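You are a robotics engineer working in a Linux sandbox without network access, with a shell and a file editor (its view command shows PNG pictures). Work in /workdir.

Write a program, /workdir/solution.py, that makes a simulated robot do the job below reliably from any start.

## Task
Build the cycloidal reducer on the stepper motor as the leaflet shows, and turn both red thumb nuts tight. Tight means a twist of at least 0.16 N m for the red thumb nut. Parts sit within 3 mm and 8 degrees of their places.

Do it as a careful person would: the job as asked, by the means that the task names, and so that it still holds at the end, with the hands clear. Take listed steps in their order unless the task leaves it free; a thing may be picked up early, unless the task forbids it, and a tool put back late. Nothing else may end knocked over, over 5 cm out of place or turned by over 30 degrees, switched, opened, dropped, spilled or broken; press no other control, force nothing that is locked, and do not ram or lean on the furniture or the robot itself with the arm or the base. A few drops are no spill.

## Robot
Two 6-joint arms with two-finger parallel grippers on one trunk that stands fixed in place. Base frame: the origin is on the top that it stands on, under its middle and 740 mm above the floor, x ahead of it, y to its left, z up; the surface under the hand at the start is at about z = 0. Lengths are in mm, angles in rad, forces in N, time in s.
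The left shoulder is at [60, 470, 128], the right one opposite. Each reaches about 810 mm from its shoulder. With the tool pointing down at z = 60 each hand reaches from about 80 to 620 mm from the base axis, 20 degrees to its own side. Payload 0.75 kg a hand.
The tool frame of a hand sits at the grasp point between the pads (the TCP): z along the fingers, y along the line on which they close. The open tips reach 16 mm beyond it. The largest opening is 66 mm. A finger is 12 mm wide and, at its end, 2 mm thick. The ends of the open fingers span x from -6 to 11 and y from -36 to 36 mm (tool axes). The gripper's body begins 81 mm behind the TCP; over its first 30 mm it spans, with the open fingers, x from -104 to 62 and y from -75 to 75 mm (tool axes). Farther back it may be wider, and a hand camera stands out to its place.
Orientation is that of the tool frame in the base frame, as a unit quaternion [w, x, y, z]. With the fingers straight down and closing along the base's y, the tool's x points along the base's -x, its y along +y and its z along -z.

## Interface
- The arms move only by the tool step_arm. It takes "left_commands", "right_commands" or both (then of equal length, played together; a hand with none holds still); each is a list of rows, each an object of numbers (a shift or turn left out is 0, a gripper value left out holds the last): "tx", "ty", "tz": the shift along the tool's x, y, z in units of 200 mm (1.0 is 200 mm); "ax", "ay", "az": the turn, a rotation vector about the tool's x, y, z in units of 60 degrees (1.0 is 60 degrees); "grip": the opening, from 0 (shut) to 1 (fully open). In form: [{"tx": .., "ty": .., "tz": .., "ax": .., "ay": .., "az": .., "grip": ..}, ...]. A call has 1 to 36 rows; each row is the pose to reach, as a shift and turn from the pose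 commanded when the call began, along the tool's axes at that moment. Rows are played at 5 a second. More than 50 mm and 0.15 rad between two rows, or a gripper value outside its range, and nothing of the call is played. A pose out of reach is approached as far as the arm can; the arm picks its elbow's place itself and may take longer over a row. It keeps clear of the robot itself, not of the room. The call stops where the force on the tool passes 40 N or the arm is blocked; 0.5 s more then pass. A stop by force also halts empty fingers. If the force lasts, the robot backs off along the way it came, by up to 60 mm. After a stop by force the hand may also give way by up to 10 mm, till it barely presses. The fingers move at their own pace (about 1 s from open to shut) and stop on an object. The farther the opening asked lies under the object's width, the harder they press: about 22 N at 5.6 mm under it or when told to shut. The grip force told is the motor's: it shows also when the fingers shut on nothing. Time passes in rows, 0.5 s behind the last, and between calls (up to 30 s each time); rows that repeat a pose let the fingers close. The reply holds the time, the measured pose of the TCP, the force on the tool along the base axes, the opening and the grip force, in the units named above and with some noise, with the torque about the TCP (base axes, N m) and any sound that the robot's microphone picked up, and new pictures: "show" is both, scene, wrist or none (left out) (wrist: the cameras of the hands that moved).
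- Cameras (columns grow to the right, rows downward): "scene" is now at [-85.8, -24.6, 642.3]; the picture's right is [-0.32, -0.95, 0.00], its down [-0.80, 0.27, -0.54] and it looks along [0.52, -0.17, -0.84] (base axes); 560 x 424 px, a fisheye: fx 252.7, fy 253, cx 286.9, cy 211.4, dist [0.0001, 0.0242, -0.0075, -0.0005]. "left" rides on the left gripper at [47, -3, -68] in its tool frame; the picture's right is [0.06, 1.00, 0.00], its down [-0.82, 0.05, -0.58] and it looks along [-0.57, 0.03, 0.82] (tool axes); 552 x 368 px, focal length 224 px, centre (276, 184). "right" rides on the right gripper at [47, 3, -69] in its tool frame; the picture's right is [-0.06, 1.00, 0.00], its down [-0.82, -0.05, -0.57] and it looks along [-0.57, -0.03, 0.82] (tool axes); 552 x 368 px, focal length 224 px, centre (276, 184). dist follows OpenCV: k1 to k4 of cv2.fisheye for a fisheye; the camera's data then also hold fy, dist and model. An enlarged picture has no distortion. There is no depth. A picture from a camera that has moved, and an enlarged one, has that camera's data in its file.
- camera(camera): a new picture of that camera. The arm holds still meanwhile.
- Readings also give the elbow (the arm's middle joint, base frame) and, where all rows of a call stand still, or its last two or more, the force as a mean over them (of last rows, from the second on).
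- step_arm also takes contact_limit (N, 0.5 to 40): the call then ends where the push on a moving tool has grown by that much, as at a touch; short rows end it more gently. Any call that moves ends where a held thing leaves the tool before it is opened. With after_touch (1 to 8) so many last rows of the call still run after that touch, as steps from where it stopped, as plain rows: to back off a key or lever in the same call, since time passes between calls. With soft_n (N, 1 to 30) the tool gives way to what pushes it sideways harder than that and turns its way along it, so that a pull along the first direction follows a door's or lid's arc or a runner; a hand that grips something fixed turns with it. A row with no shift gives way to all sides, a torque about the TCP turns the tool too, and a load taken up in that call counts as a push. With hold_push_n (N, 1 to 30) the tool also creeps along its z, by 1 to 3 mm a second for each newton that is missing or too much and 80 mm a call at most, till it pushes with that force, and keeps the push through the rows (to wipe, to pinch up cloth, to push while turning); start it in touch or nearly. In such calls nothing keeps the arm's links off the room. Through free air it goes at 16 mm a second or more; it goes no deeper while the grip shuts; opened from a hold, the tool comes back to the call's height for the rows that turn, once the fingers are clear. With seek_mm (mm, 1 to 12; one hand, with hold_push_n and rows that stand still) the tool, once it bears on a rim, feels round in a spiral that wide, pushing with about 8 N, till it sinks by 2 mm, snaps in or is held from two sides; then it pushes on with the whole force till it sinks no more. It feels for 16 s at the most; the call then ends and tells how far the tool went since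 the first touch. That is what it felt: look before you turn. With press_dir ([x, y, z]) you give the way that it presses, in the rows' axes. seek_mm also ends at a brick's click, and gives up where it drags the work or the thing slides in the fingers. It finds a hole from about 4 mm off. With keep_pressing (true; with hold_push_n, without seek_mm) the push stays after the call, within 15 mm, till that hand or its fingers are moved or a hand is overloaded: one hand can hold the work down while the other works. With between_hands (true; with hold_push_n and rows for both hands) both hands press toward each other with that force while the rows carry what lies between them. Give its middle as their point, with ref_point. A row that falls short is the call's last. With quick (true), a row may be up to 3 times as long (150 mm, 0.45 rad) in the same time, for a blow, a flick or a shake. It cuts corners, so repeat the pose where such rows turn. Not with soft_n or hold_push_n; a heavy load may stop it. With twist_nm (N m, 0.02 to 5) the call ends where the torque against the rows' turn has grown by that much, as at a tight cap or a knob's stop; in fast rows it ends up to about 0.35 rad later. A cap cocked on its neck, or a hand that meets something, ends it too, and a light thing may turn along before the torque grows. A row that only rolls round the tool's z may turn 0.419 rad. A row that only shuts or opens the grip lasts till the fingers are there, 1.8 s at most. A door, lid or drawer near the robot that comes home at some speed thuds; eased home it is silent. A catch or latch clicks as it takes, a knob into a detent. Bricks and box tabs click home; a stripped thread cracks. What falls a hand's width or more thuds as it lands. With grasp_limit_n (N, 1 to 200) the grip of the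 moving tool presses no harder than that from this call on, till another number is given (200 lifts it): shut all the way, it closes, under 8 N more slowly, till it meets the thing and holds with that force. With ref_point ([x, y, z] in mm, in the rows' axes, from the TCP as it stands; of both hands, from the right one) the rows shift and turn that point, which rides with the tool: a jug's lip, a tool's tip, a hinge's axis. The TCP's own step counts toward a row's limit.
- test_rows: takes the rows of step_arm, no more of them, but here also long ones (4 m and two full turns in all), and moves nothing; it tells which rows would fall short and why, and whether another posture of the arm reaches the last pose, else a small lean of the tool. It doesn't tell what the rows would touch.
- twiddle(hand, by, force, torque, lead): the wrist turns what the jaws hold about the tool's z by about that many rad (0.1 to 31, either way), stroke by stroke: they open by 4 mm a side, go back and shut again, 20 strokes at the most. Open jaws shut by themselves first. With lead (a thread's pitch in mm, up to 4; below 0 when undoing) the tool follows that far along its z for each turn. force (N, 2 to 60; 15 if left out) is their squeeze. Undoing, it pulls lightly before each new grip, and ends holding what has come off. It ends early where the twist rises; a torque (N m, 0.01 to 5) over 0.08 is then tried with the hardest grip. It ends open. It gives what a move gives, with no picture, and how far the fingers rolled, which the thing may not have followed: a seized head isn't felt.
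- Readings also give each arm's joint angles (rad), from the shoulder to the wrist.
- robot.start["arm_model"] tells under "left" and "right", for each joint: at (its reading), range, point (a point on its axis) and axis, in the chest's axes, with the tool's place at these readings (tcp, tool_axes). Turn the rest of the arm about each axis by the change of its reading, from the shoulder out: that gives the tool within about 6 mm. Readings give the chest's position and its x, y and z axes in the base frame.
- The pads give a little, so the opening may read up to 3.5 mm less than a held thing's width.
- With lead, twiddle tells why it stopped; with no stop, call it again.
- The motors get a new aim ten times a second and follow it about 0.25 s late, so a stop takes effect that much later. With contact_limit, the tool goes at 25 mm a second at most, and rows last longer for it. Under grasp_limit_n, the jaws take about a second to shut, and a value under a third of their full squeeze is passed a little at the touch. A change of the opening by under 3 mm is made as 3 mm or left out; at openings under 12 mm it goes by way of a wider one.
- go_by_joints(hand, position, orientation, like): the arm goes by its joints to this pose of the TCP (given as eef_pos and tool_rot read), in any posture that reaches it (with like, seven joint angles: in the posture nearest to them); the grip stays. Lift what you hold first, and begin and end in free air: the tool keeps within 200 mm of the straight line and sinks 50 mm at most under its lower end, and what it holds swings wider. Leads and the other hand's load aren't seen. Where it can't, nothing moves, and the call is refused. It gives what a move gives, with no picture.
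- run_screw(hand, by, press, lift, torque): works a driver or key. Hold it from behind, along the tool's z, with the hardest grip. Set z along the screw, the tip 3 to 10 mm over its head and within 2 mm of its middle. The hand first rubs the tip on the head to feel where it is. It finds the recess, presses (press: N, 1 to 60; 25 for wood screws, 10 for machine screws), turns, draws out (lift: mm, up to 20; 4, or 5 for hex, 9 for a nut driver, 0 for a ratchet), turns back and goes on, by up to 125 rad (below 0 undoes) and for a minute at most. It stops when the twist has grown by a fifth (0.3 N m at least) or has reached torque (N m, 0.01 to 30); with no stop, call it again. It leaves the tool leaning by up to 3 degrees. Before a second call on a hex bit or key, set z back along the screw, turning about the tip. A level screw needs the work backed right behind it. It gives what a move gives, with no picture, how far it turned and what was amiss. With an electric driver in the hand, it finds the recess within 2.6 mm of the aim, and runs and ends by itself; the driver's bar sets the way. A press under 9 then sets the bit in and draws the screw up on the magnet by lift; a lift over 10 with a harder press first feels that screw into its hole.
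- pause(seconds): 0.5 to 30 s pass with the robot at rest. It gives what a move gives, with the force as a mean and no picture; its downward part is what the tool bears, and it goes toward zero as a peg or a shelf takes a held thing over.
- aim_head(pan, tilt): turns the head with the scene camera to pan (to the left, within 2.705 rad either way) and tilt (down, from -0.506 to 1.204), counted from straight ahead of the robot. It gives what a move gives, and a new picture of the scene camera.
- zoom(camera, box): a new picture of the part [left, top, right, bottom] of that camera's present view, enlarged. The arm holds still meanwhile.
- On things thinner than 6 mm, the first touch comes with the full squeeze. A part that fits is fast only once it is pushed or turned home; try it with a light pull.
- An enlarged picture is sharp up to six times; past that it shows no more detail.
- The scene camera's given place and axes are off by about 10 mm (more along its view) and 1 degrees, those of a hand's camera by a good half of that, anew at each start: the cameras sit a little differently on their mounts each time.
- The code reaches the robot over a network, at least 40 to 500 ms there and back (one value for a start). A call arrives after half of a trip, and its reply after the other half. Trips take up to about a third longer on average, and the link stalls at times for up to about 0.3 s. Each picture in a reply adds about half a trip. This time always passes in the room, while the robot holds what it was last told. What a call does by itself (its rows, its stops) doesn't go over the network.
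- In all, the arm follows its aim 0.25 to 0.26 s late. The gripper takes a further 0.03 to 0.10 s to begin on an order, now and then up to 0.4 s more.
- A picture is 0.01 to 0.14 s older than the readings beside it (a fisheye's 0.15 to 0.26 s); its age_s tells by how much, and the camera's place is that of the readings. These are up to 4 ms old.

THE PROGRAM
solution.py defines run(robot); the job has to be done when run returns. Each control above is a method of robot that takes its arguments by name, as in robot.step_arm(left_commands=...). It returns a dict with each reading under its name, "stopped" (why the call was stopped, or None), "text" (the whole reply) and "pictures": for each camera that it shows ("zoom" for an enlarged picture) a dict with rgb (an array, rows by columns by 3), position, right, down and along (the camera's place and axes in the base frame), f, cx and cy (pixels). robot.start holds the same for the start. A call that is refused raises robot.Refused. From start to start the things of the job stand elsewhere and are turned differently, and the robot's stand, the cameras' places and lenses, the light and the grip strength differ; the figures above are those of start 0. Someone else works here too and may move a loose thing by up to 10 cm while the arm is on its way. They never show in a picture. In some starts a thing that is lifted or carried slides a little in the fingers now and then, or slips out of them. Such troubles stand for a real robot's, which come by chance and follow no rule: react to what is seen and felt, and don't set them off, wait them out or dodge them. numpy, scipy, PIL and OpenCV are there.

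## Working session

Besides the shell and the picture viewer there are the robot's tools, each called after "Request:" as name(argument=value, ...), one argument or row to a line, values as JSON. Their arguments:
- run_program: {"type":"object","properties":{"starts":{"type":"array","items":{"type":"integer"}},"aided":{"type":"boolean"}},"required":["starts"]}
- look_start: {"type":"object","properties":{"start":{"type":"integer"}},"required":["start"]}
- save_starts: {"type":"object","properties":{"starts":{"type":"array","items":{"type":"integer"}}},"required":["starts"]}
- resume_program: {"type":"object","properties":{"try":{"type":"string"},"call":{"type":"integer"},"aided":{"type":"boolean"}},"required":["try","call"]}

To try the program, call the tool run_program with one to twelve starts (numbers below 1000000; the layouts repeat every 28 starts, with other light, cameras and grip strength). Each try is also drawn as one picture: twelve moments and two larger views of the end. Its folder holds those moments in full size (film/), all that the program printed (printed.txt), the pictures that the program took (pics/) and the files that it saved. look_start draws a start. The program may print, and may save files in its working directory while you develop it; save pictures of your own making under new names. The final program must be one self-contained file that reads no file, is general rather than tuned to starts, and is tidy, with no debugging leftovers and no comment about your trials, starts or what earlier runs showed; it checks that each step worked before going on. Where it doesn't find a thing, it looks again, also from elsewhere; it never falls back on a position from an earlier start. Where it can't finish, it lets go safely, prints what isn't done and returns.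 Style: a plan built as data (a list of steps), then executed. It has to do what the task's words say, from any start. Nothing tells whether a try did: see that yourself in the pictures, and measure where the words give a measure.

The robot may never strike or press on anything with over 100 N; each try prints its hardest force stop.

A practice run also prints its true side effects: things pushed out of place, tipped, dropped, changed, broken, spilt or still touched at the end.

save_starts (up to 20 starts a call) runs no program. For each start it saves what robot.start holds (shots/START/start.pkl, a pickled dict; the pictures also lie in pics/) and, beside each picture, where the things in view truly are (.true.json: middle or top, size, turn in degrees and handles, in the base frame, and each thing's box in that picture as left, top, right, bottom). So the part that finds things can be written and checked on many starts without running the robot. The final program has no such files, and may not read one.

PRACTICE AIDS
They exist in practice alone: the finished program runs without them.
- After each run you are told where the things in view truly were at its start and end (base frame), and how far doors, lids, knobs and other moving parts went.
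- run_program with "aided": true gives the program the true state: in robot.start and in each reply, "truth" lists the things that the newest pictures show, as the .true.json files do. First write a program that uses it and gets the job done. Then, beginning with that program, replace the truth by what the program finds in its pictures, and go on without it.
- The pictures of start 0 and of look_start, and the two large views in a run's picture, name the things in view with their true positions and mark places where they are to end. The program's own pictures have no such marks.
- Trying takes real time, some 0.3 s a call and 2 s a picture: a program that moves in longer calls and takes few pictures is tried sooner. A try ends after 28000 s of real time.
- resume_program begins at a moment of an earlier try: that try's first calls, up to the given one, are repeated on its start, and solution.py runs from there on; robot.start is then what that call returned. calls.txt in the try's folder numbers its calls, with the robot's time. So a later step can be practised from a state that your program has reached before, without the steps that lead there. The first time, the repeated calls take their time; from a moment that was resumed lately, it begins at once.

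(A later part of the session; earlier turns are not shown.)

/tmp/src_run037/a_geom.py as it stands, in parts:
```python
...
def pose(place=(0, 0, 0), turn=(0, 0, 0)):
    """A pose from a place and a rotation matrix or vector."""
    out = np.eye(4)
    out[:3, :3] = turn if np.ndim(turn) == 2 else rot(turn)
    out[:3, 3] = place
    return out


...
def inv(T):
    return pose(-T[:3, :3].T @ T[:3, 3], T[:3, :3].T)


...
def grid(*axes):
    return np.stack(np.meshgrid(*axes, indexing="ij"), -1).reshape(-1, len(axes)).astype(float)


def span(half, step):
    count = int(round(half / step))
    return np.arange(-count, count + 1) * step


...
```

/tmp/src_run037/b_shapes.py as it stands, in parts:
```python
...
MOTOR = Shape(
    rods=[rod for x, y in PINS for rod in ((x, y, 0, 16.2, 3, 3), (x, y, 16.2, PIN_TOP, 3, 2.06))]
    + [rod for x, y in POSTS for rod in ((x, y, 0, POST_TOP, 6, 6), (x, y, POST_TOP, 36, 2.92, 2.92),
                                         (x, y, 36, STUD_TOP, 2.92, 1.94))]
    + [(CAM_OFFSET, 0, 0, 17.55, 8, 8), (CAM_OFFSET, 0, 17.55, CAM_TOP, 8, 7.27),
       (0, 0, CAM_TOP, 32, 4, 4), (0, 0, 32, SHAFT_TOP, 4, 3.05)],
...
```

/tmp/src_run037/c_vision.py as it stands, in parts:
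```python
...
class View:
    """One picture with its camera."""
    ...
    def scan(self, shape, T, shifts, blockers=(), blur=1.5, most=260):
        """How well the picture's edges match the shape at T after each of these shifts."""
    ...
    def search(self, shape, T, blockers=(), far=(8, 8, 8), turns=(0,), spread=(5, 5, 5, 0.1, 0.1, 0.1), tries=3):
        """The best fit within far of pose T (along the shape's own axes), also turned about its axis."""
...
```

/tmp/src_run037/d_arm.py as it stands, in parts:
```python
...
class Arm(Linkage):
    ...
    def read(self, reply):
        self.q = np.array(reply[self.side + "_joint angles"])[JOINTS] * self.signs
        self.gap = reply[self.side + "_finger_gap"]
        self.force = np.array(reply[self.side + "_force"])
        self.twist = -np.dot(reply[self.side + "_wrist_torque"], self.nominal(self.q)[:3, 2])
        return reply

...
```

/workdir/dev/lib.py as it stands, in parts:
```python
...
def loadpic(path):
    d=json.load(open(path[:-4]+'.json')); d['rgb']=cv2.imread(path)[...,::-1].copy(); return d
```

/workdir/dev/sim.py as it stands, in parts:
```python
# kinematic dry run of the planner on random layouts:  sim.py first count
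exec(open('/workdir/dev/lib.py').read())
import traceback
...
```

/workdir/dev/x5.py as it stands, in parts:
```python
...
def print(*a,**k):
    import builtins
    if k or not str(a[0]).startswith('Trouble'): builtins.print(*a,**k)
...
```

```bash
cd /workdir && cat src/b_shapes.py src/e_bench.py src/h_plan.py; cat dev/lib.py build.py
```

```text
# ---------------------------------------------------------------- shapes

class Shape:
    """A part made of upright pieces.

    rods: (x, y, foot z, top z, foot radius, top radius); rims: (x, y, z, radius) circles that show;
    slabs: (outline, foot z, top z); lines: (from, to) marks.  pitch is the spacing of edge points, and
    finest the number of pixels a mm beyond which the real part shows detail that the shape lacks.
    """

    def __init__(self, rods=(), rims=(), slabs=(), lines=(), pitch=1.5, finest=20.0, clear=False, outline_only=False):
        self.rods, self.slabs, self.pitch, self.finest = list(rods), list(slabs), pitch, finest
        self.clear, self.outline_only = clear, outline_only
        self.fixed = []
        for x, y, z, radius in rims:
            arc = ring(radius, max(10, int(TURN * radius / pitch)))
            self.fixed.append((np.c_[arc + (x, y), np.full(len(arc), z)],
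                               np.c_[-arc[:, 1], arc[:, 0], np.zeros(len(arc))]))
        for a, b in np.asarray(lines, float):
            points = np.linspace(a, b, int(np.linalg.norm(b - a) / pitch) + 3)[1:-1]
            self.fixed.append((points, np.tile(b - a, (len(points), 1))))
        self.corners = np.vstack([points for points, _ in self.fixed]
                                 + [np.c_[outline, np.full(len(outline), z)] for outline, *levels in slabs for z in levels])
        self.stencils = []
        for outline, _, _ in self.slabs:
            stencil = np.zeros((800, 800), np.uint8)
            cv2.fillPoly(stencil, [np.round(outline * 5 + 400).astype(np.int32)], 1)
            self.stencils.append((cv2.distanceTransform(1 - stencil, cv2.DIST_L2, 3)
                                  - cv2.distanceTransform(stencil, cv2.DIST_L2, 3)) / 5)

    def edges(self, eye):
        """Points and directions of the edges that an eye at this place sees."""
        pieces = list(self.fixed)
        for x, y, z0, z1, r0, r1 in self.rods:
            towards = eye[:2] - (x, y)
            taper = (r1 - r0) / (z1 - z0)
            cosine = (r0 + taper * (eye[2] - z0)) / (np.hypot(*towards) + 1e-9)
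            count = int((z1 - z0) / self.pitch)
            if abs(cosine) < 0.9 and count > 1:
                part = (np.arange(count) + 0.5) / count
                for side in (1, -1):
                    angle = np.arctan2(towards[1], towards[0]) + side * np.arccos(cosine)
                    out = np.array([np.cos(angle), np.sin(angle)])
                    pieces.append((np.c_[(x, y) + (r0 + (r1 - r0) * part)[:, None] * out, z0 + (z1 - z0) * part],
                                   np.tile([*(taper * out), 1], (count, 1))))
        for outline, z0, z1 in self.slabs:
            along = np.roll(outline, -1, 0) - outline
            middle = outline + along / 2
            near = ((eye[:2] - middle) * np.c_[along[:, 1], -along[:, 0]]).sum(1) > 0
            for z, keep in ((z0, near), (z1, ~near | (not self.outline_only))):
                pieces.append((np.c_[middle[keep], np.full(keep.sum(), z)], np.c_[along[keep], np.zeros(keep.sum())]))
        points, directions = (np.vstack(column) for column in zip(*pieces))
        seen = ~self.hides(points, eye, -0.08)
        return points[seen], unit(directions[seen])

    def hides(self, points, eye, margin):
        """Which of the points this shape, grown by margin, hides from the eye."""
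        ray = eye - points + 1e-9
        hidden = np.zeros(len(points), bool)
        for x, y, z0, z1, r0, r1 in self.rods:
            enter, leave = np.sort([(z - points[:, 2]) / ray[:, 2] for z in (z0 - margin, z1 + margin)], 0).clip(0, 1)
            off = points[:, :2] - (x, y)
            t = np.clip(-(off * ray[:, :2]).sum(1) / ((ray[:, :2] ** 2).sum(1) + 1e-9), enter, leave)
            radius = np.interp(points[:, 2] + t * ray[:, 2], (z0, z1), (r0, r1))
            hidden |= (leave > enter) & (np.linalg.norm(off + t[:, None] * ray[:, :2], axis=1) < radius + margin)
        for (_, z0, z1), stencil in zip(self.slabs, self.stencils):
            for z in () if self.clear else (z0 + 0.1, (z0 + z1) / 2, z1 - 0.1):
                t = (z - points[:, 2]) / ray[:, 2]
                cell = np.clip(np.round((points[:, :2] + t[:, None] * ray[:, :2]) * 5 + 400), 0, 799).astype(int)
                hidden |= (t > 0) & (stencil[cell[:, 1], cell[:, 0]] < (margin if margin > 0 else -0.3))
        return hidden


class Hull:
    """A convex body."""

    def __init__(self, corners):
        self.planes = ConvexHull(corners).equations

    def hides(self, points, eye, margin):
        depth = points @ self.planes[:, :3].T + self.planes[:, 3] - margin
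        rate = (eye - points) @ self.planes[:, :3].T + 1e-9
        t = -depth / rate
        return np.where(rate < 0, t, 0).max(1).clip(0) < np.where(rate > 0, t, 1).min(1).clip(None, 1)


def eared_outline(radius):
    """The outline of the motor's plate and of the cover: a circle with two ears on the y axis."""
    angles = np.linspace(0, 1.04, 25)
    quarter = [radius * np.c_[np.cos(angles), np.sin(angles)]]
    for corner, count in (((12.77, 61.04), 11), ((6.9, 66.81), 4), ((0, 66.81), 3)):
        quarter.append(np.linspace(quarter[-1][-1], corner, count + 1)[1:])
    quarter = np.vstack(quarter)
    half = np.vstack([quarter[:-1], quarter[:0:-1] * (-1, 1)])
    return np.vstack([half, -half])


def lobed_outline():
    """The disc's cycloid, with a lobe on the x axis."""
    t = np.arange(144) * TURN / 144
    path = PIN_CIRCLE * np.exp(1j * t) + CAM_OFFSET * np.exp(7j * t)
    normal = PIN_CIRCLE * np.exp(1j * t) + 7 * CAM_OFFSET * np.exp(7j * t)
    edge = path - 7.0 * normal / abs(normal)
    return np.c_[edge.real, edge.imag]


# The motor's frame has its origin on the shaft, in the plate's top face, and its x axis through pin 0.
PLATE_HEIGHT = 60.0
PIN_CIRCLE, CAM_OFFSET = 38.0, 3.0
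PINS = ring(PIN_CIRCLE, 7)
POSTS = np.array([[0.0, 56.0], [0.0, -56.0]])
HOLES = ring(21.0, 6)
PIN_TOP, CAM_TOP, SHAFT_TOP, POST_TOP, STUD_TOP = 17.9, 19.0, 33.9, 25.9, 37.9

MOTOR = Shape(
    rods=[rod for x, y in PINS for rod in ((x, y, 0, 16.2, 3, 3), (x, y, 16.2, PIN_TOP, 3, 2.06))]
    + [rod for x, y in POSTS for rod in ((x, y, 0, POST_TOP, 6, 6), (x, y, POST_TOP, 36, 2.92, 2.92),
                                         (x, y, 36, STUD_TOP, 2.92, 1.94))]
    + [(CAM_OFFSET, 0, 0, 17.55, 8, 8), (CAM_OFFSET, 0, 17.55, CAM_TOP, 8, 7.27),
       (0, 0, CAM_TOP, 32, 4, 4), (0, 0, 32, SHAFT_TOP, 4, 3.05)],
    rims=[rim for x, y in PINS for rim in ((x, y, 0, 3), (x, y, PIN_TOP, 2.06))]
    + [rim for x, y in POSTS for rim in ((x, y, 0, 6), (x, y, POST_TOP, 6), (x, y, STUD_TOP, 1.94))]
    + [(CAM_OFFSET, 0, 0, 8), (CAM_OFFSET, 0, CAM_TOP, 7.27), (0, 0, SHAFT_TOP, 3.05)],
    slabs=[(eared_outline(48.74), -5.58, -0.65)], outline_only=True)
ROLLER = Shape(rods=[(0, 0, 0.3, 15.7, 6.45, 6.45)], rims=[(0, 0, z, r) for z in (0.3, 15.7) for r in (6.45, 3.6)], pitch=0.5)
NUT = Shape(rods=[(0, 0, 0, 4, 7.85, 10), (0, 0, 4, 13, 10.75, 10.75)], pitch=0.6, finest=3.0,
            rims=[(0, 0, 0, 3.3), (0, 0, 0, 7.85), (0, 0, 4, 10.75), (0, 0, 13, 10.75), (0, 0, 13, 3.3)])
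DISC = Shape(rods=[(0, 0, 9.8, 20, 13, 13)], slabs=[(lobed_outline(), 0, 9.8)],
             rims=[(0, 0, 20, 13), (0, 0, 20, 8.64)] + [(x, y, 9.8, 6.93) for x, y in HOLES])
FLANGE = Shape(rods=[(0, 0, 17, 22, 27, 27), (0, 0, 22, 47, 12, 12)] + [(x, y, 0, 17, 3.2, 3.2) for x, y in HOLES],
               rims=[(0, 0, 17, 27), (0, 0, 22, 27), (0, 0, 22, 12), (0, 0, 47, 12), (0, 0, 47, 4.73), (0, 0, 17, 4.73)]
               + [(x, y, 0, 3.2) for x, y in HOLES], pitch=1.0)
COVER = Shape(rods=[(0, 0, 4, 15.75, 18.7, 18.7)], slabs=[(eared_outline(47), 0, 4)], clear=True, pitch=1.0,
              rims=[(0, 0, 4, 18.7), (0, 0, 15.75, 18.7), (0, 0, 15.75, 12.7)] + [(x, y, 4, 3.8) for x, y in POSTS])

# The leaflet's frame has its origin in the middle of its lower edge; z runs up the sheet, which leans back.
SHEET_LEAN, SHEET_HALF, SHEET_TOP = 0.5, 210.0, 300.0
SHEET = Shape(lines=[((0, -SHEET_HALF, z), (0, SHEET_HALF, z)) for z in (0, 10, 141)]
              + [((0, y, 10), (0, y, 271)) for y in (-SHEET_HALF, -200, -100, 0, 100, 200, SHEET_HALF)], pitch=6)

# The tool's frame has its z axis along the fingers; their tips are TIP_REACH beyond its origin.
TIP_REACH, TIP_MIDDLE = 16.0, 3.3


def fingertips(gap):
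    """The edges of the fingertips that stand out in the hand's picture, in the tool's frame."""
    outer, near, far = np.array([[4.81, 2.64, 0], [4.81, -0.1, 0], [-4.81, -0.1, 0]]) + (TIP_MIDDLE, gap / 2, TIP_REACH)
    lines = np.array([(outer, outer + (6.15, 13.14, -30)), (near, far), (far, far + (-10.59, 3.03, -30))])
    return Shape(lines=np.vstack([lines, lines * (1, -1, 1)]), pitch=1.0)


def finger_corners(gap, heights):
    """Points round one finger at these heights above its tip."""
    h, along, across = grid(heights, np.linspace(0, 1, 5), (0, 1)).T
    back = np.interp(h, (0, 70, 86), (-4.8, -31, -31))
    front = np.interp(h, (0, 48, 60, 86), (4.8, 14.7, 25, 25))
    inner, outer = np.interp(h, (0, 30, 86), (0, 3, 3)), np.interp(h, (0, 48, 86), (2.6, 23.6, 24.5))
    return np.c_[TIP_MIDDLE + back + (front - back) * along, gap / 2 + inner + (outer - inner) * across, TIP_REACH - h]


def finger_hulls(gap):
    pieces = [finger_corners(gap, heights) for heights in ((0, 30, 48), (48, 60, 70, 76))]
    return [Hull(corners * (1, side, 1)) for corners in pieces for side in (1, -1)]


@lru_cache
def hand_points(gap):
    """Points on the fingers, their rail, the cameras and the wrist."""
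    finger = finger_corners(gap, np.r_[0:40:4, 40:86:9])
    boxes = [grid(np.linspace(*xs, nx), np.linspace(-y, y, ny), TIP_REACH - np.array(heights))
             for xs, nx, y, ny, heights in (((-36, 35), 6, 79, 12, (84, 122)), ((35, 68), 3, 14, 3, (80, 112)),
                                            ((-116, -36), 7, 26, 4, (105, 158)), ((-42, 42), 3, 42, 3, (170, 235)))]
    return np.vstack([finger, finger * (1, -1, 1), *boxes])


# ---------------------------------------------------------------- the bench

class Kind:
    """One sort of part.

    hues: its colour; width and hold: how wide it is where the fingers take it, and how high over its
    foot their tips are then; period: the turn that maps it onto itself (0 if it is round);
    tumble: how far it is looked for tipped over; bulk: upright cylinders (x, y, radius, top z) that enclose it.
    """

    def __init__(self, name, shape, count, hues, width, hold, period, tumble, bulk):
        self.name, self.shape, self.count, self.hues = name, shape, count, hues
        self.width, self.hold, self.period, self.tumble, self.bulk = width, hold, period, tumble, np.array(bulk, float)
        self.radius, self.height = self.bulk[0, 2], self.bulk[:, 3].max()
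        self.middle = np.array([0, 0, self.height / 2])
        self.points = np.vstack([np.c_[ring(r, int(r) + 4) + (x, y), np.zeros(int(r) + 4)] for x, y, r, _ in bulk])

    def square(self, T, yaw):
        """The yaw nearest to this one at which the fingers close across the axis, on two of the hub's eight flats."""
        if np.sin(slant(T)) > 0.25:
            return yaw + wrap(azimuth(T[:, 2]) - yaw, np.pi)
        if not self.period:
            return yaw
        step = TURN / np.lcm(8, round(TURN / self.period))
        return yaw + wrap(heading(T) + step / 2 - yaw, step)

    def envelope(self, T, margin):
        """Points round the part at pose T, this far from it."""
        rim = ring(self.radius + margin, 12)
        return carry(T, np.vstack([np.c_[rim, np.full(len(rim), z)] for z in (-margin / 2, self.height + margin / 2)]))

    def resting(self, T):
        """Pose T, raised or lowered till the part touches the height zero."""
        return raised(T, -carry(T, self.shape.corners)[:, 2].min())

    def attitudes(self):
        """The ways in which a fallen part may rest with its middle over the origin."""
        return [self.resting(pose(turn=(*axis, 0)) @ spin(turn) @ pose(-self.middle))
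                for tilt in np.arange(0, self.tumble + 0.01, TURN / 24) for axis in ring(tilt, 1 + int(47 * np.sin(tilt)))
                for turn in np.arange(0, self.period + 0.01, 0.27)]


ROLLERS = Kind("roller", ROLLER, 7, (30, 48), 13, 6.0, 0, 1.65, [(0, 0, 6.5, 16)])
DISCS = Kind("lobed disc", DISC, 1, (10, 29), 26, 12.5, TURN / 6, 0.8, [(0, 0, 34, 10), (0, 0, 13, 20)])
FLANGES = Kind("output flange", FLANGE, 1, (205, 235), 24, 33.0, TURN / 6, 2.3, [(0, 0, 27, 22), (0, 0, 12, 47)])
COVERS = Kind("cover", COVER, 1, None, 38, 7.0, TURN / 2, 0.7,
              [(0, 0, 47, 4), (0, 0, 19, 16), (0, 50, 17, 4), (0, -50, 17, 4)])
NUTS = Kind("red thumb nut", NUT, 2, (-15, 9), 22, 4.5, 0, np.pi, [(0, 0, 11, 13)])
KINDS = (ROLLERS, DISCS, FLANGES, COVERS, NUTS)

MOTOR_BULK = np.array([(0, 0, 49, 0), (0, 50, 18, 0), (0, -50, 18, 0)]
                      + [(x, y, 29, 8 - PLATE_HEIGHT) for x, y in grid((-35, 0, 35), (-35, 0, 35))]
                      + [(x, y, radius, top) for x, y, _, top, radius, _ in MOTOR.rods])
ROBOT_BULK = np.array([(0, 0, 55, 700), (60, 470, 105, 40), (60, -470, 105, 40), (60, 470, 65, 170), (60, -470, 65, 170)])
LINE_HUES = (48, 64)
DOUBTFUL, LOOSE, FITTED, TIGHTENED = range(4)       # a loose part stands upright on the table; a doubtful one may not


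class Part:
    """A part, its pose, and the stage that it has reached."""

    def __init__(self, kind, T, stage=LOOSE):
        self.kind, self.pose, self.stage = kind, T, stage
        self.off = np.eye(4)        # how a fitted part lies off its place, in the motor's frame

    def middle(self):
        return carry(self.pose, self.kind.middle)

    def near(self, kind, place):
        return self.kind is kind and np.linalg.norm(self.pose[:2, 3] - place[:2]) < kind.radius + 14


def stand(T, bulk):
    """Upright cylinders given in frame T, in the world."""
    tops = carry(T, bulk[:, [0, 1, 3]])
    return np.c_[tops[:, :2], bulk[:, 2], tops[:, 2] + bulk[:, 2] * np.sin(slant(T))]


def clearance(points, posts):
    """The least distance from the points to these upright cylinders."""
    beside = np.hypot(points[:, None, 0] - posts[:, 0], points[:, None, 1] - posts[:, 1]) - posts[:, 2]
    return np.maximum(beside, points[:, None, 2] - posts[:, 3]).min()


class Bench:
    """What is known about the table: the motor, the leaflet, the line that bounds this kit, and the parts."""

    def __init__(self):
        self.motor, self.sheet, self.border = None, None, None
        self.parts = []

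    def having(self, kind, *stages):
        return [part for part in self.parts if part.kind is kind and part.stage in stages]

    def forget(self, *parts):
        self.parts = [part for part in self.parts if part not in parts]

    def missing(self):
        return [kind for kind in KINDS if sum(part.kind is kind for part in self.parts) < kind.count]

    def beyond_line(self, points):
        """How far the points lie on the other kit's side of the yellow line."""
        return points[..., 1] - np.polyval(self.border, points[..., 0])

    def on_sheet(self, eye, points, margin=12):
        """Which of the points lie behind or on the leaflet, seen from the eye."""
        eye, points = carry(inv(self.sheet), eye), carry(inv(self.sheet), points)
        hit = eye + (points - eye) * eye[0] / (eye[0] - points[..., :1])
        return (points[..., 0] > 0) & (abs(hit[..., 1]) < SHEET_HALF + margin) & (hit[..., 2] < SHEET_TOP + margin)

    def room(self, points, ignore=None):
        """The least distance from the points to anything that stands on the table."""
        posts = np.vstack([ROBOT_BULK, stand(self.motor, MOTOR_BULK)]
                          + [stand(part.pose, part.kind.bulk) for part in self.parts if part is not ignore])
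        before, across, up = carry(inv(self.sheet), points).T
        leaflet = np.max([-before, abs(across) - SHEET_HALF, up - SHEET_TOP], 0)
        other_kit = np.maximum(35 - self.beyond_line(points), np.minimum(-before - 70, points[:, 2] - 45))
        return min(clearance(points, posts), leaflet.min(), other_kit.min())

    def find_sheet(self, view):
        """Finds the leaflet, which stands behind the motor."""
        shifts = grid(np.arange(-150, 150, 3), span(240, 3), [0])
        best = (-1, None)
        for yaw in span(0.2, 0.025):
            guess = pose((self.motor[0, 3] + 230, 0, 0), (0, 0, yaw)) @ pose(turn=(0, SHEET_LEAN, 0))
            scores = view.scan(SHEET, inv(view.pose) @ guess, shifts @ view.pose[:3, :3], blur=2.0, most=120)
            best = max(best, (scores.max(), pose(shifts[scores.argmax()]) @ guess), key=lambda entry: entry[0])
        self.sheet = best[1]
        return best[0]

    def find_border(self, view):
        """Finds the yellow line between this kit and the next one."""
        points = view.ground(max(view.patches(LINE_HUES, 0.3), key=len, default=np.zeros((0, 2))))
        found = len(points) > 100 and np.ptp(points[:, 0]) > 150
        self.border = np.polyfit(points[:, 0], points[:, 1], 1) if found else np.array([0, 420.0])

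    def patches(self, view, kind):
        """The patches of this kind's colour in the picture, but for those of fitted parts."""
        fitted = [kind.envelope(part.pose, 4) for part in self.having(kind, FITTED, TIGHTENED)]
        return view.patches(kind.hues, bodies=fitted) if kind.hues else []

    def spot(self, view, kind):
        """Where on the table the picture shows the colour of unknown parts of this kind, clearest first."""
        eye, found = view.pose[:3, 3], []
        for pixels in self.patches(view, kind):
            middle = view.ground(pixels.mean(0), kind.height / 2)
            depth = carry(inv(view.pose), middle)[2]
            share = len(pixels) * (depth / view.f) ** 2 / (np.pi * kind.radius ** 2)
            if (0.2 < share < 7 and depth < 900 and self.beyond_line(middle) < 10
                    and not self.on_sheet(eye, middle) and view.shows(pixels, 1).all()):
                found.append((share, middle * (1, 1, 0)))
        return [place for _, place in sorted(found, key=lambda entry: -entry[0])[:kind.count] if not self.knows(kind, place)]

    def knows(self, kind, place):
        return any(part.near(kind, place) for part in self.having(kind, DOUBTFUL, LOOSE))

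    def notice(self, view, within):
        """Adds the coloured parts that the picture shows and that are not known yet."""
        for kind in KINDS:
            for place in self.spot(view, kind):
                if not self.knows(kind, place) and np.linalg.norm((place - view.pose[:3, 3])[:2]) < within:
                    self.parts.append(Part(kind, pose(place)))

    def find_cover(self, view):
        """The best fit of the clear cover anywhere on the table in this picture, with its pose."""
        eye, camera = view.pose[:3, 3], inv(view.pose)
        centre = view.ground(view.size / 2)
        places = centre + grid(span(330, 3), span(330, 3), [0])
        places = places[view.shows(view.project(carry(camera, places)), 10) & ~self.on_sheet(eye, places)
                        & (self.beyond_line(places) < 0) & (np.linalg.norm(places - self.motor[:3, 3], axis=1) > 100)]
        scores = view.scan(COVER, camera @ pose(centre), (places - centre) @ camera[:3, :3].T, blur=2.0, most=130)
        fits = []
        for _ in range(4):
            place = places[scores.argmax()]
            scores[np.linalg.norm(places - place, axis=1) < 30] = -1
            fits.append(view.search(COVER, camera @ pose(place), far=(5, 5, 1), turns=np.arange(16) * np.pi / 16,
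                                    spread=(5, 5, 3, 0.01, 0.01, 0.2), tries=1))
        best = max(fits, key=lambda fit: fit.share)
        return best.share, view.pose @ best.T


# ---------------------------------------------------------------- the plan

# A step's action is repeated while something is left of it.  It brings parts of one kind to a stage, at these places
# on the motor.  gates: the heights of a part's foot at which it meets a guide, each with the kind of part that the
# guide belongs to; outward: how far a part with play is pushed away from the shaft.
Step = namedtuple("Step", "text action left kind stage places gates outward", defaults=[None, None, (), (), 0.0])

PLAN = [
    Step("find the motor, the leaflet and the parts", Job.get_bearings, Job.lost),
    Step("let both hands learn where they truly are", Job.teach, Job.untaught),
    Step("slide the seven rollers onto the pins", Job.fit, Job.vacant, ROLLERS, FITTED,
         [pose((*pin, 0)) for pin in PINS], [(PIN_TOP, None)], 1.5),
    Step("set the lobed disc on the cam", Job.fit, Job.vacant, DISCS, FITTED,
         [pose((CAM_OFFSET, 0, 0), (0, 0, TURN / 12))], [(SHAFT_TOP, None), (CAM_TOP, None), (16, None)]),
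    Step("set the output flange's pins into the disc", Job.fit, Job.vacant, FLANGES, FITTED,
         [pose((0, 0, 3), (0, 0, TURN / 12))], [(17, None), (9.8, DISCS)]),
    Step("lay the cover over the flange and the studs", Job.fit, Job.vacant, COVERS, FITTED,
         [pose((0, 0, 26))], [(50, FLANGES), (46, FLANGES), (STUD_TOP, None)]),
    Step("start both red thumb nuts on the studs", Job.fit, Job.vacant, NUTS, FITTED,
         [pose((*post, STUD_TOP - 1.4)) for post in POSTS], [(STUD_TOP, None)]),
    Step("turn both red thumb nuts tight", Job.tighten, Job.vacant, NUTS, TIGHTENED,
         [pose((*post, 30)) for post in POSTS]),
]


def run(robot):
    left = Job(robot).carry_out(PLAN)
    for step in left:
        print("Not done: %s." % step.text)
    if not left:
        print("The reducer is built, and both nuts are tight.")
import glob,pickle,sys,json,time
for _f in sorted(glob.glob('/workdir/src/*.py')): exec(compile(open(_f).read(),_f,'exec'))
np.set_printoptions(precision=2,suppress=True,linewidth=200)
exec(open('/workdir/dev/draw.py').read())
def loadpic(path):
    d=json.load(open(path[:-4]+'.json')); d['rgb']=cv2.imread(path)[...,::-1].copy(); return d
import glob,sys,re
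t=''.join(open(f).read() for f in sorted(glob.glob('src/*.py')))
if len(sys.argv)==1: t=re.sub(r'(?m)^ *note\(.*\n','',t)
for f in sys.argv[1:]: t+=open(f).read()
open('solution.py','w').write(t.rstrip('\n')+'\n')
compile(t,'solution.py','exec')
```

```bash
cd /workdir && ls runs/037_start85/pics | head -40; cat dev/draw.py; cat mont.py; head -30 runs/037_start85/log.txt
```

```text
000_left.json
000_left.png
000_right.json
000_right.png
000_scene.json
000_scene.png
003_scene.json
003_scene.png
004_zoom.json
004_zoom.png
005_scene.json
005_scene.png
006_zoom.json
006_zoom.png
007_scene.json
007_scene.png
008_zoom.json
008_zoom.png
011_scene.json
011_scene.png
012_zoom.json
012_zoom.png
013_scene.json
013_scene.png
014_zoom.json
014_zoom.png
015_scene.json
015_scene.png
016_zoom.json
016_zoom.png
019_scene.json
019_scene.png
020_zoom.json
020_zoom.png
021_scene.json
021_scene.png
022_zoom.json
022_zoom.png
023_scene.json
023_scene.png
def overlay(view,items,sc=1.5,gain=1.3):
    im=cv2.resize(np.clip(view.rgb.astype(float)*gain,0,255).astype(np.uint8),None,fx=sc,fy=sc,interpolation=cv2.INTER_CUBIC)
    for k,(shape,T,bl) in enumerate(items):
        for p in view.outline(shape,T,bl)[1]:
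            if abs(p).max()<5000: cv2.circle(im,tuple(np.round((p+.5)*sc*16-8).astype(int).tolist()),11,[(0,255,0),(255,0,255),(0,255,255),(255,255,0)][k%4],-1,cv2.LINE_AA,4)
    return im
def sheet(ims,cols,out='/workdir/pics/m.png'):
    H=max(i.shape[0] for i in ims);W=max(i.shape[1] for i in ims); o=np.zeros((H*((len(ims)+cols-1)//cols),W*cols,3),np.uint8)
    for k,i in enumerate(ims): o[k//cols*H:k//cols*H+i.shape[0],k%cols*W:k%cols*W+i.shape[1]]=i
    cv2.imwrite(out,o[...,::-1])
import sys
from PIL import Image, ImageDraw
def mont(files,out,cols=3,scale=1.0):
    ims=[Image.open(f).convert('RGB') for f in files]
    ims=[m.resize((int(m.width*scale),int(m.height*scale)),Image.LANCZOS) for m in ims]
    W=max(m.width for m in ims);H=max(m.height for m in ims)
    rows=(len(ims)+cols-1)//cols
    o=Image.new('RGB',(W*cols,H*rows))
    d=ImageDraw.Draw(o)
    for i,m in enumerate(ims):
        o.paste(m,((i%cols)*W,(i//cols)*H)); d.text(((i%cols)*W+3,(i//cols)*H+3),files[i].split('/')[-1],fill=(255,255,0))
    o.save(out)
if __name__=='__main__':
    mont(sys.argv[3:],'pics/m.png',int(sys.argv[1]),float(sys.argv[2]))
[4] scene motor 0.19
[6] scene motor 0.21
[8] scene motor 0.49
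[8] TROUBLE the motor is not in sight
[12] scene motor 0.20
[14] scene motor 0.14
[16] scene motor 0.48
[16] TROUBLE the motor is not in sight
[20] scene motor 0.21
[22] scene motor 0.19
[24] scene motor 0.84
[27] parts rol?(445,297) rol?(309,265) rol?(208,131) rol?(266,-71) rol?(125,111) rol?(399,-2) lob?(183,243) out?(308,114) red?(225,60) red?(434,-269) cov?(245,-251)
[28] l fingers 0.99 150 
[30] l motor 0.83 582 f223 d [26.2   0.39 -0.83] [ 1.31 -2.25  2.11] sd [0.05 0.05 0.19] 
[32] l motor 0.88 600 f223 d [0.81 0.23 0.15] [ 0.44 -0.2   0.12] sd [0.04 0.04 0.14] 
[35] l motor 0.88 541 f223 d [ 0.09 -0.25 -0.21] [-0.01  0.19  0.14] sd [0.03 0.05 0.15] 
[37] l motor 0.87 556 f223 d [-0.52 -0.62  0.51] [-0.05 -0.08  0.07] sd [0.03 0.04 0.11] 
[39] r fingers 0.99 150 
[41] r motor 0.82 563 f223 d [15.33 13.97  3.35] [ 3.01 -0.5  -0.1 ] sd [0.06 0.06 0.2 ] 
[43] r motor 0.85 540 f223 d [-1.95 -0.94 -1.07] [ 0.4   0.2  -0.12] sd [0.04 0.05 0.15] 
[46] r motor 0.83 567 f223 d [-0.63 -0.66 -0.9 ] [-0.03  0.53 -0.16] sd [0.05 0.04 0.14] 
[48] r motor 0.86 581 f223 d [-0.13 -0.28 -1.11] [-0.08 -0.06  0.06] sd [0.03 0.04 0.11] 
[48] CHECKPOINT 0
[52] l madeout 0.95 217 f1341 d [-0. -0.  0.] [-0. -0.  0.] sd [0.26 0.04 0.66] 
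[52] l found roller [453.73 297.06   7.51] slant 1 F [1.  0.6 2.7] gap 66.0
[52] world cov(265,-256,8/0) lob(207,243,10/0) out(332,113,24/0) red(245,59,7/0) red(452,-272,7/0) rol(145,110,8/0) rol(229,129,8/0) rol(286,-74,8/0) rol(331,264,8/0) rol(397,61,8/0) rol(411,-5,8/0) rol(468,295,8/0)
[55] l madeout 0.97 222 f1341 d [ 0. -0.  0.] [-0. -0.  0.] sd [0.47 0.29 1.37] 
[55] l found roller [315.74 267.76   8.17] slant 1 F [ 5.9 -5.1  2. ] gap 66.0
[55] world cov(265,-256,8/0) lob(207,243,10/0) out(332,113,24/0) red(245,59,7/0) rol(145,110,8/0) rol(229,129,8/0) rol(331,264,8/0) rol(397,61,8/0) rol(411,-5,8/0) rol(468,295,8/0)
[58] l madeout 0.88 202 f1341 d [-0. -0.  0.] [-0. -0. -0.] sd [0.78 1.23 3.92] 
```

```bash
cd /workdir && python3 mont.py 4 1.0 runs/037_start85/pics/003_scene.png runs/037_start85/pics/004_zoom.png runs/037_start66/pics/003_scene.png runs/037_start66/pics/004_zoom.png; ls runs | wc -l; ls shots
```

```text
103
0
1
10
11
12
13
2
3
4
5
6
7
8
9
```

View /workdir/pics/m.png

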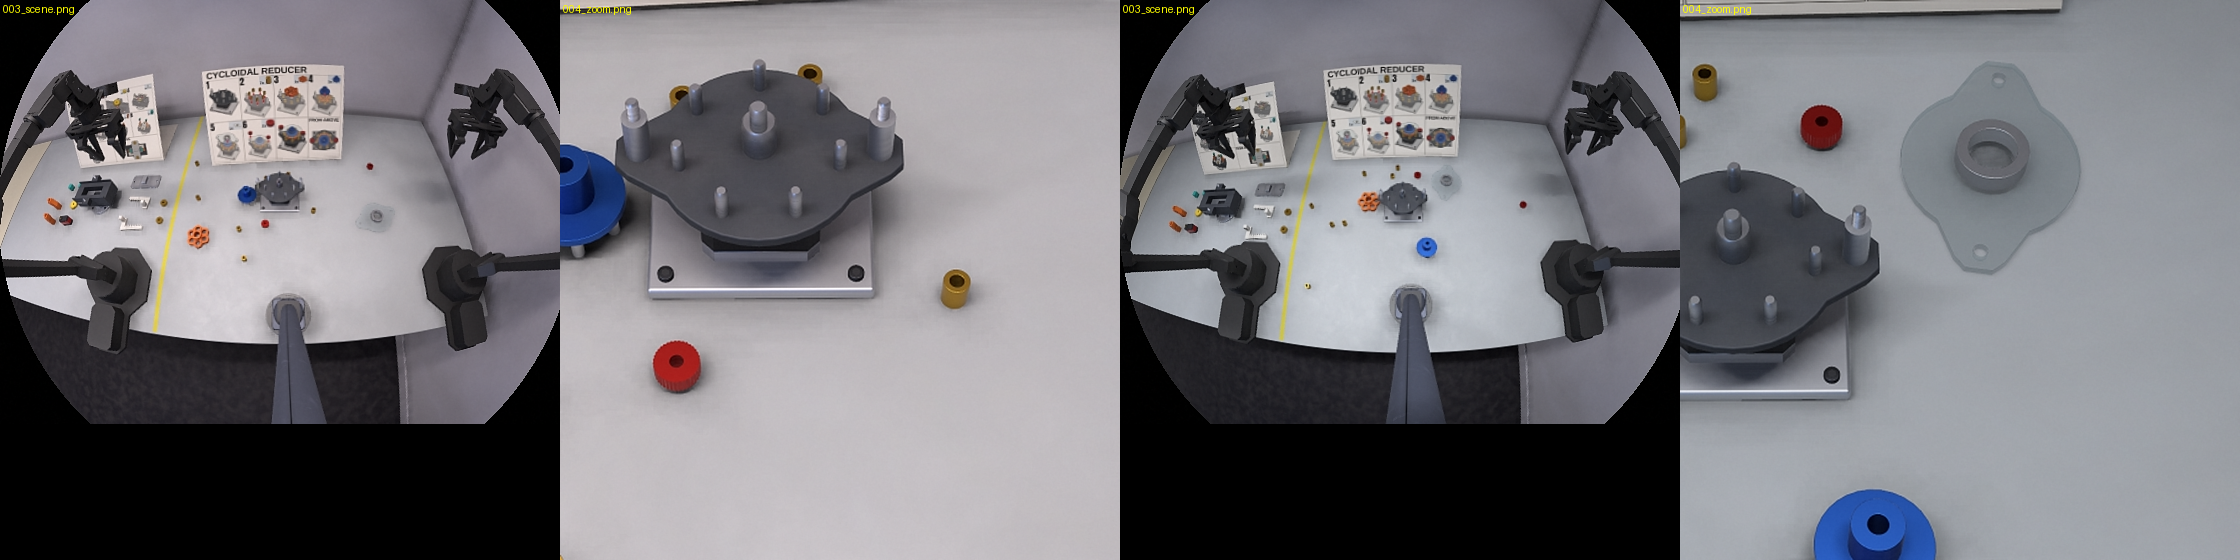

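```bash
cd /workdir && cat > dev/t40.py <<'EOF'
exec(open('/workdir/dev/lib.py').read())
import os,re
def peaks(view,z,blur,n=6):
    camera=inv(view.pose); guess=pose((300,0,z)); shifts=grid(span(130,3),span(180,3),[0])
    sc=view.scan(MOTOR,camera@guess,shifts@camera[:3,:3].T,blur=blur)
    out=[]
    for _ in range(n):
        b=sc.argmax(); out.append((sc[b],shifts[b]+guess[:3,3])); sc[np.linalg.norm(shifts-shifts[b],axis=1)<20]=-1
    return out
for d in sorted(glob.glob('runs/037_*')+glob.glob('runs/036_*')+glob.glob('runs/033_*')):
    if not os.path.isdir(d): continue
    log=open(d+'/log.txt').read()
    ms=re.findall(r'\[(\d+)\] scene motor (\S+)',log)
    n,sh=ms[-1]; n=int(n)
    fish=View(loadpic(d+'/pics/%03d_scene.png'%(n-1))); wide=View(loadpic(d+'/pics/%03d_zoom.png'%(n+1)))
    s=d[5:]
    for v in (fish,wide):
        t=time.time()
        res=[]
        for sc,p in peaks(v,60,1.0 if v is fish else 2.0,4):
            f=v.search(MOTOR,inv(v.pose)@pose(p),far=(8,8,25),turns=span(0.2,0.1),spread=(10,10,10,.02,.02,.1),tries=1)
            res.append('%.2f/%.2f(%d,%d)'%(sc,f.share,*p[:2]))
        s+=' | f%d '%v.f+' '.join(res)+' %.1fs'%(time.time()-t)
    print(s,flush=True)
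EOF
python3 dev/t40.py
```

```text
033_start28 | f252 0.15/0.71(288,-24) 0.10/0.42(261,-39) 0.10/0.39(273,-6) 0.09/0.38(258,-60) 0.6s | f514 0.19/0.82(288,-24) 0.09/0.37(264,-45) 0.08/0.20(240,144) 0.07/0.22(210,156) 0.4s
033_start29 | f252 0.16/0.75(330,24) 0.14/0.39(297,-12) 0.13/0.42(297,9) 0.09/0.33(288,-39) 0.5s | f498 0.20/0.81(330,27) 0.08/0.35(303,3) 0.07/0.29(294,-15) 0.06/0.48(300,24) 0.4s
033_start30 | f252 0.18/0.80(288,-24) 0.13/0.38(258,-63) 0.12/0.49(264,-6) 0.12/0.38(264,-42) 0.5s | f498 0.22/0.85(291,-24) 0.10/0.38(264,-3) 0.10/0.30(264,-45) 0.08/0.24(294,-123) 0.4s
033_start31 | f252 0.18/0.72(279,21) 0.13/0.42(252,-15) 0.11/0.38(252,6) 0.10/0.37(258,39) 0.5s | f512 0.18/0.74(279,21) 0.08/0.38(255,0) 0.07/0.36(255,39) 0.06/0.19(180,-147) 0.5s
033_start32 | f252 0.15/0.71(315,30) 0.12/0.53(285,15) 0.12/0.40(285,-9) 0.10/0.41(282,45) 0.6s | f507 0.21/0.82(318,30) 0.09/0.37(288,39) 0.08/0.37(291,6) 0.07/0.26(378,105) 0.4s
033_start33 | f252 0.13/0.77(345,-81) 0.11/0.45(306,-81) 0.10/0.37(309,-105) 0.10/0.49(318,-57) 0.5s | f479 0.18/0.81(345,-78) 0.07/0.33(309,-33) 0.07/0.36(315,-90) 0.07/0.27(306,24) 0.4s
033_start34 | f252 0.15/0.71(336,15) 0.10/0.48(312,0) 0.09/0.40(321,-18) 0.08/0.46(312,36) 0.6s | f495 0.20/0.77(339,18) 0.09/0.38(309,30) 0.09/0.35(312,-3) 0.07/0.33(303,-21) 0.4s
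033_start35 | f252 0.19/0.79(321,-12) 0.14/0.45(291,-27) 0.13/0.44(288,-48) 0.12/0.41(291,6) 0.5s | f498 0.19/0.80(321,-12) 0.09/0.37(297,-33) 0.08/0.43(291,-12) 0.08/0.32(183,-24) 0.4s
033_start36 | f252 0.19/0.77(279,18) 0.15/0.38(246,-21) 0.11/0.41(252,0) 0.10/0.47(255,36) 0.6s | f495 0.20/0.80(282,18) 0.10/0.34(255,-3) 0.09/0.34(258,36) 0.09/0.12(171,-81) 0.4s
033_start37 | f252 0.16/0.83(264,18) 0.13/0.36(243,-18) 0.11/0.39(243,36) 0.10/0.48(234,3) 0.5s | f504 0.22/0.84(267,18) 0.10/0.35(246,-3) 0.09/0.32(243,33) 0.07/0.30(237,-21) 0.4s
036_start56 | f252 0.18/0.74(267,-42) 0.10/0.39(237,-3) 0.10/0.57(429,78) 0.09/0.26(321,-129) 0.5s | f510 0.19/0.83(270,-42) 0.09/0.45(423,81) 0.08/0.35(246,-63) 0.08/0.40(423,60) 0.4s
036_start57 | f252 0.11/0.71(327,24) 0.10/0.42(297,-12) 0.09/0.48(306,9) 0.07/0.33(333,105) 0.5s | f477 0.18/0.77(330,27) 0.07/0.39(309,9) 0.06/0.40(300,39) 0.06/0.36(297,-12) 0.4s
036_start58 | f252 0.16/0.74(273,-39) 0.13/0.38(249,-60) 0.10/0.39(258,-21) 0.08/0.22(264,-171) 0.5s | f494 0.20/0.80(276,-39) 0.10/0.29(252,-57) 0.10/0.34(252,-18) 0.08/0.21(279,-138) 0.4s
036_start59 | f252 0.17/0.80(282,36) 0.13/0.40(252,0) 0.11/0.44(264,18) 0.10/0.26(300,-180) 0.5s | f490 0.20/0.81(282,33) 0.10/0.39(258,15) 0.09/0.36(255,48) 0.08/0.32(255,-6) 0.4s
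036_start60 | f252 0.15/0.74(354,9) 0.13/0.39(321,-30) 0.13/0.39(318,-6) 0.11/0.32(378,-165) 0.5s | f489 0.21/0.79(354,9) 0.09/0.36(327,-9) 0.09/0.37(321,18) 0.09/0.32(420,87) 0.4s
036_start61 | f252 0.18/0.77(327,-87) 0.13/0.40(300,-105) 0.09/0.31(366,144) 0.09/0.36(309,-123) 0.5s | f508 0.20/0.84(327,-87) 0.08/0.36(300,-99) 0.07/0.21(363,141) 0.06/0.37(300,-48) 0.4s
036_start62 | f252 0.15/0.65(321,18) 0.12/0.38(291,-18) 0.12/0.46(288,3) 0.11/0.42(294,33) 0.5s | f512 0.21/0.75(321,18) 0.10/0.32(297,-3) 0.08/0.47(294,18) 0.06/0.16(255,126) 0.4s
036_start63 | f252 0.16/0.73(321,-15) 0.15/0.36(300,3) 0.15/0.32(294,-30) 0.12/0.37(303,-51) 0.5s | f498 0.19/0.77(324,-18) 0.10/0.27(297,-30) 0.08/0.32(300,0) 0.07/0.23(183,-24) 0.4s
036_start64 | f252 0.18/0.78(282,24) 0.14/0.43(249,9) 0.14/0.35(258,-15) 0.14/0.33(258,39) 0.5s | f501 0.21/0.80(285,24) 0.10/0.29(261,3) 0.10/0.26(261,39) 0.08/0.10(180,-78) 0.4s
036_start65 | f252 0.17/0.74(279,9) 0.14/0.40(252,-27) 0.13/0.43(252,-6) 0.11/0.39(255,27) 0.5s | f508 0.21/0.77(279,9) 0.10/0.30(258,-12) 0.09/0.35(255,24) 0.08/0.25(171,-78) 0.5s
037_start66 | f252 0.15/0.54(288,12) 0.13/0.42(327,-96) 0.12/0.34(261,-24) 0.11/0.30(324,-126) 0.5s | f496 0.21/0.83(291,9) 0.10/0.36(264,-9) 0.09/0.27(327,-99) 0.08/0.28(261,-30) 0.4s
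037_start67 | f252 0.20/0.71(333,-21) 0.12/0.38(312,-3) 0.11/0.44(297,-33) 0.10/0.45(300,-54) 0.5s | f501 0.22/0.81(336,-21) 0.10/0.35(303,-30) 0.10/0.34(309,-3) 0.09/0.34(393,0) 0.4s
037_start68 | f252 0.12/0.61(318,-3) 0.11/0.20(249,117) 0.09/0.41(294,15) 0.08/0.14(177,-165) 0.5s | f517 0.20/0.79(318,-3) 0.09/0.36(291,12) 0.09/0.42(321,-57) 0.09/0.16(246,114) 0.4s
037_start69 | f252 0.17/0.75(267,18) 0.11/0.56(426,-180) 0.08/0.48(228,18) 0.08/0.39(240,-39) 0.5s | f519 0.18/0.81(270,21) 0.12/0.52(420,-177) 0.08/0.39(246,-6) 0.07/0.52(429,-75) 0.4s
037_start84 | f252 0.17/0.75(294,-36) 0.11/0.40(267,-15) 0.11/0.46(267,-51) 0.10/0.37(264,-72) 0.5s | f498 0.20/0.82(294,-36) 0.09/0.33(270,-54) 0.08/0.21(240,132) 0.07/0.36(264,6) 0.4s
037_start85 | f252 0.17/0.76(333,24) 0.11/0.37(303,-15) 0.09/0.43(306,6) 0.09/0.32(288,-48) 0.5s | f463 0.17/0.84(333,24) 0.08/0.31(300,-15) 0.08/0.41(297,6) 0.06/0.29(285,-45) 0.4s
037_start86 | f252 0.16/0.45(273,-30) 0.11/0.44(249,-51) 0.10/0.52(258,-15) 0.07/0.36(249,60) 0.5s | f501 0.17/0.78(273,-33) 0.09/0.32(252,-51) 0.08/0.32(252,-12) 0.06/0.22(279,-129) 0.4s
037_start87 | f252 0.16/0.72(285,15) 0.15/0.36(258,-21) 0.12/0.37(255,0) 0.09/0.35(258,30) 0.5s | f501 0.21/0.79(285,15) 0.09/0.30(264,-6) 0.09/0.30(261,30) 0.08/0.27(255,-24) 0.4s
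037_start88 | f252 0.15/0.75(333,15) 0.11/0.43(300,30) 0.11/0.43(396,93) 0.10/0.43(297,0) 0.5s | f491 0.19/0.79(333,15) 0.08/0.41(306,-3) 0.08/0.37(306,27) 0.07/0.33(396,93) 0.4s
037_start89 | f252 0.16/0.67(327,-84) 0.12/0.35(300,-114) 0.12/0.40(303,-63) 0.12/0.36(381,-168) 0.5s | f505 0.20/0.73(330,-84) 0.10/0.30(303,-102) 0.08/0.34(300,-81) 0.07/0.29(297,-45) 0.4s
037_start90 | f252 0.18/0.62(312,27) 0.11/0.42(297,9) 0.09/0.42(285,-12) 0.09/0.51(288,39) 0.5s | f521 0.20/0.78(315,27) 0.09/0.37(291,3) 0.08/0.38(288,36) 0.06/0.39(285,-21) 0.4s
037_start91 | f252 0.19/0.68(312,-24) 0.14/0.41(285,-54) 0.11/0.67(294,-36) 0.10/0.51(288,-9) 0.5s | f512 0.18/0.75(312,-27) 0.07/0.37(288,-39) 0.07/0.36(273,180) 0.07/0.29(177,-36) 0.4s
```

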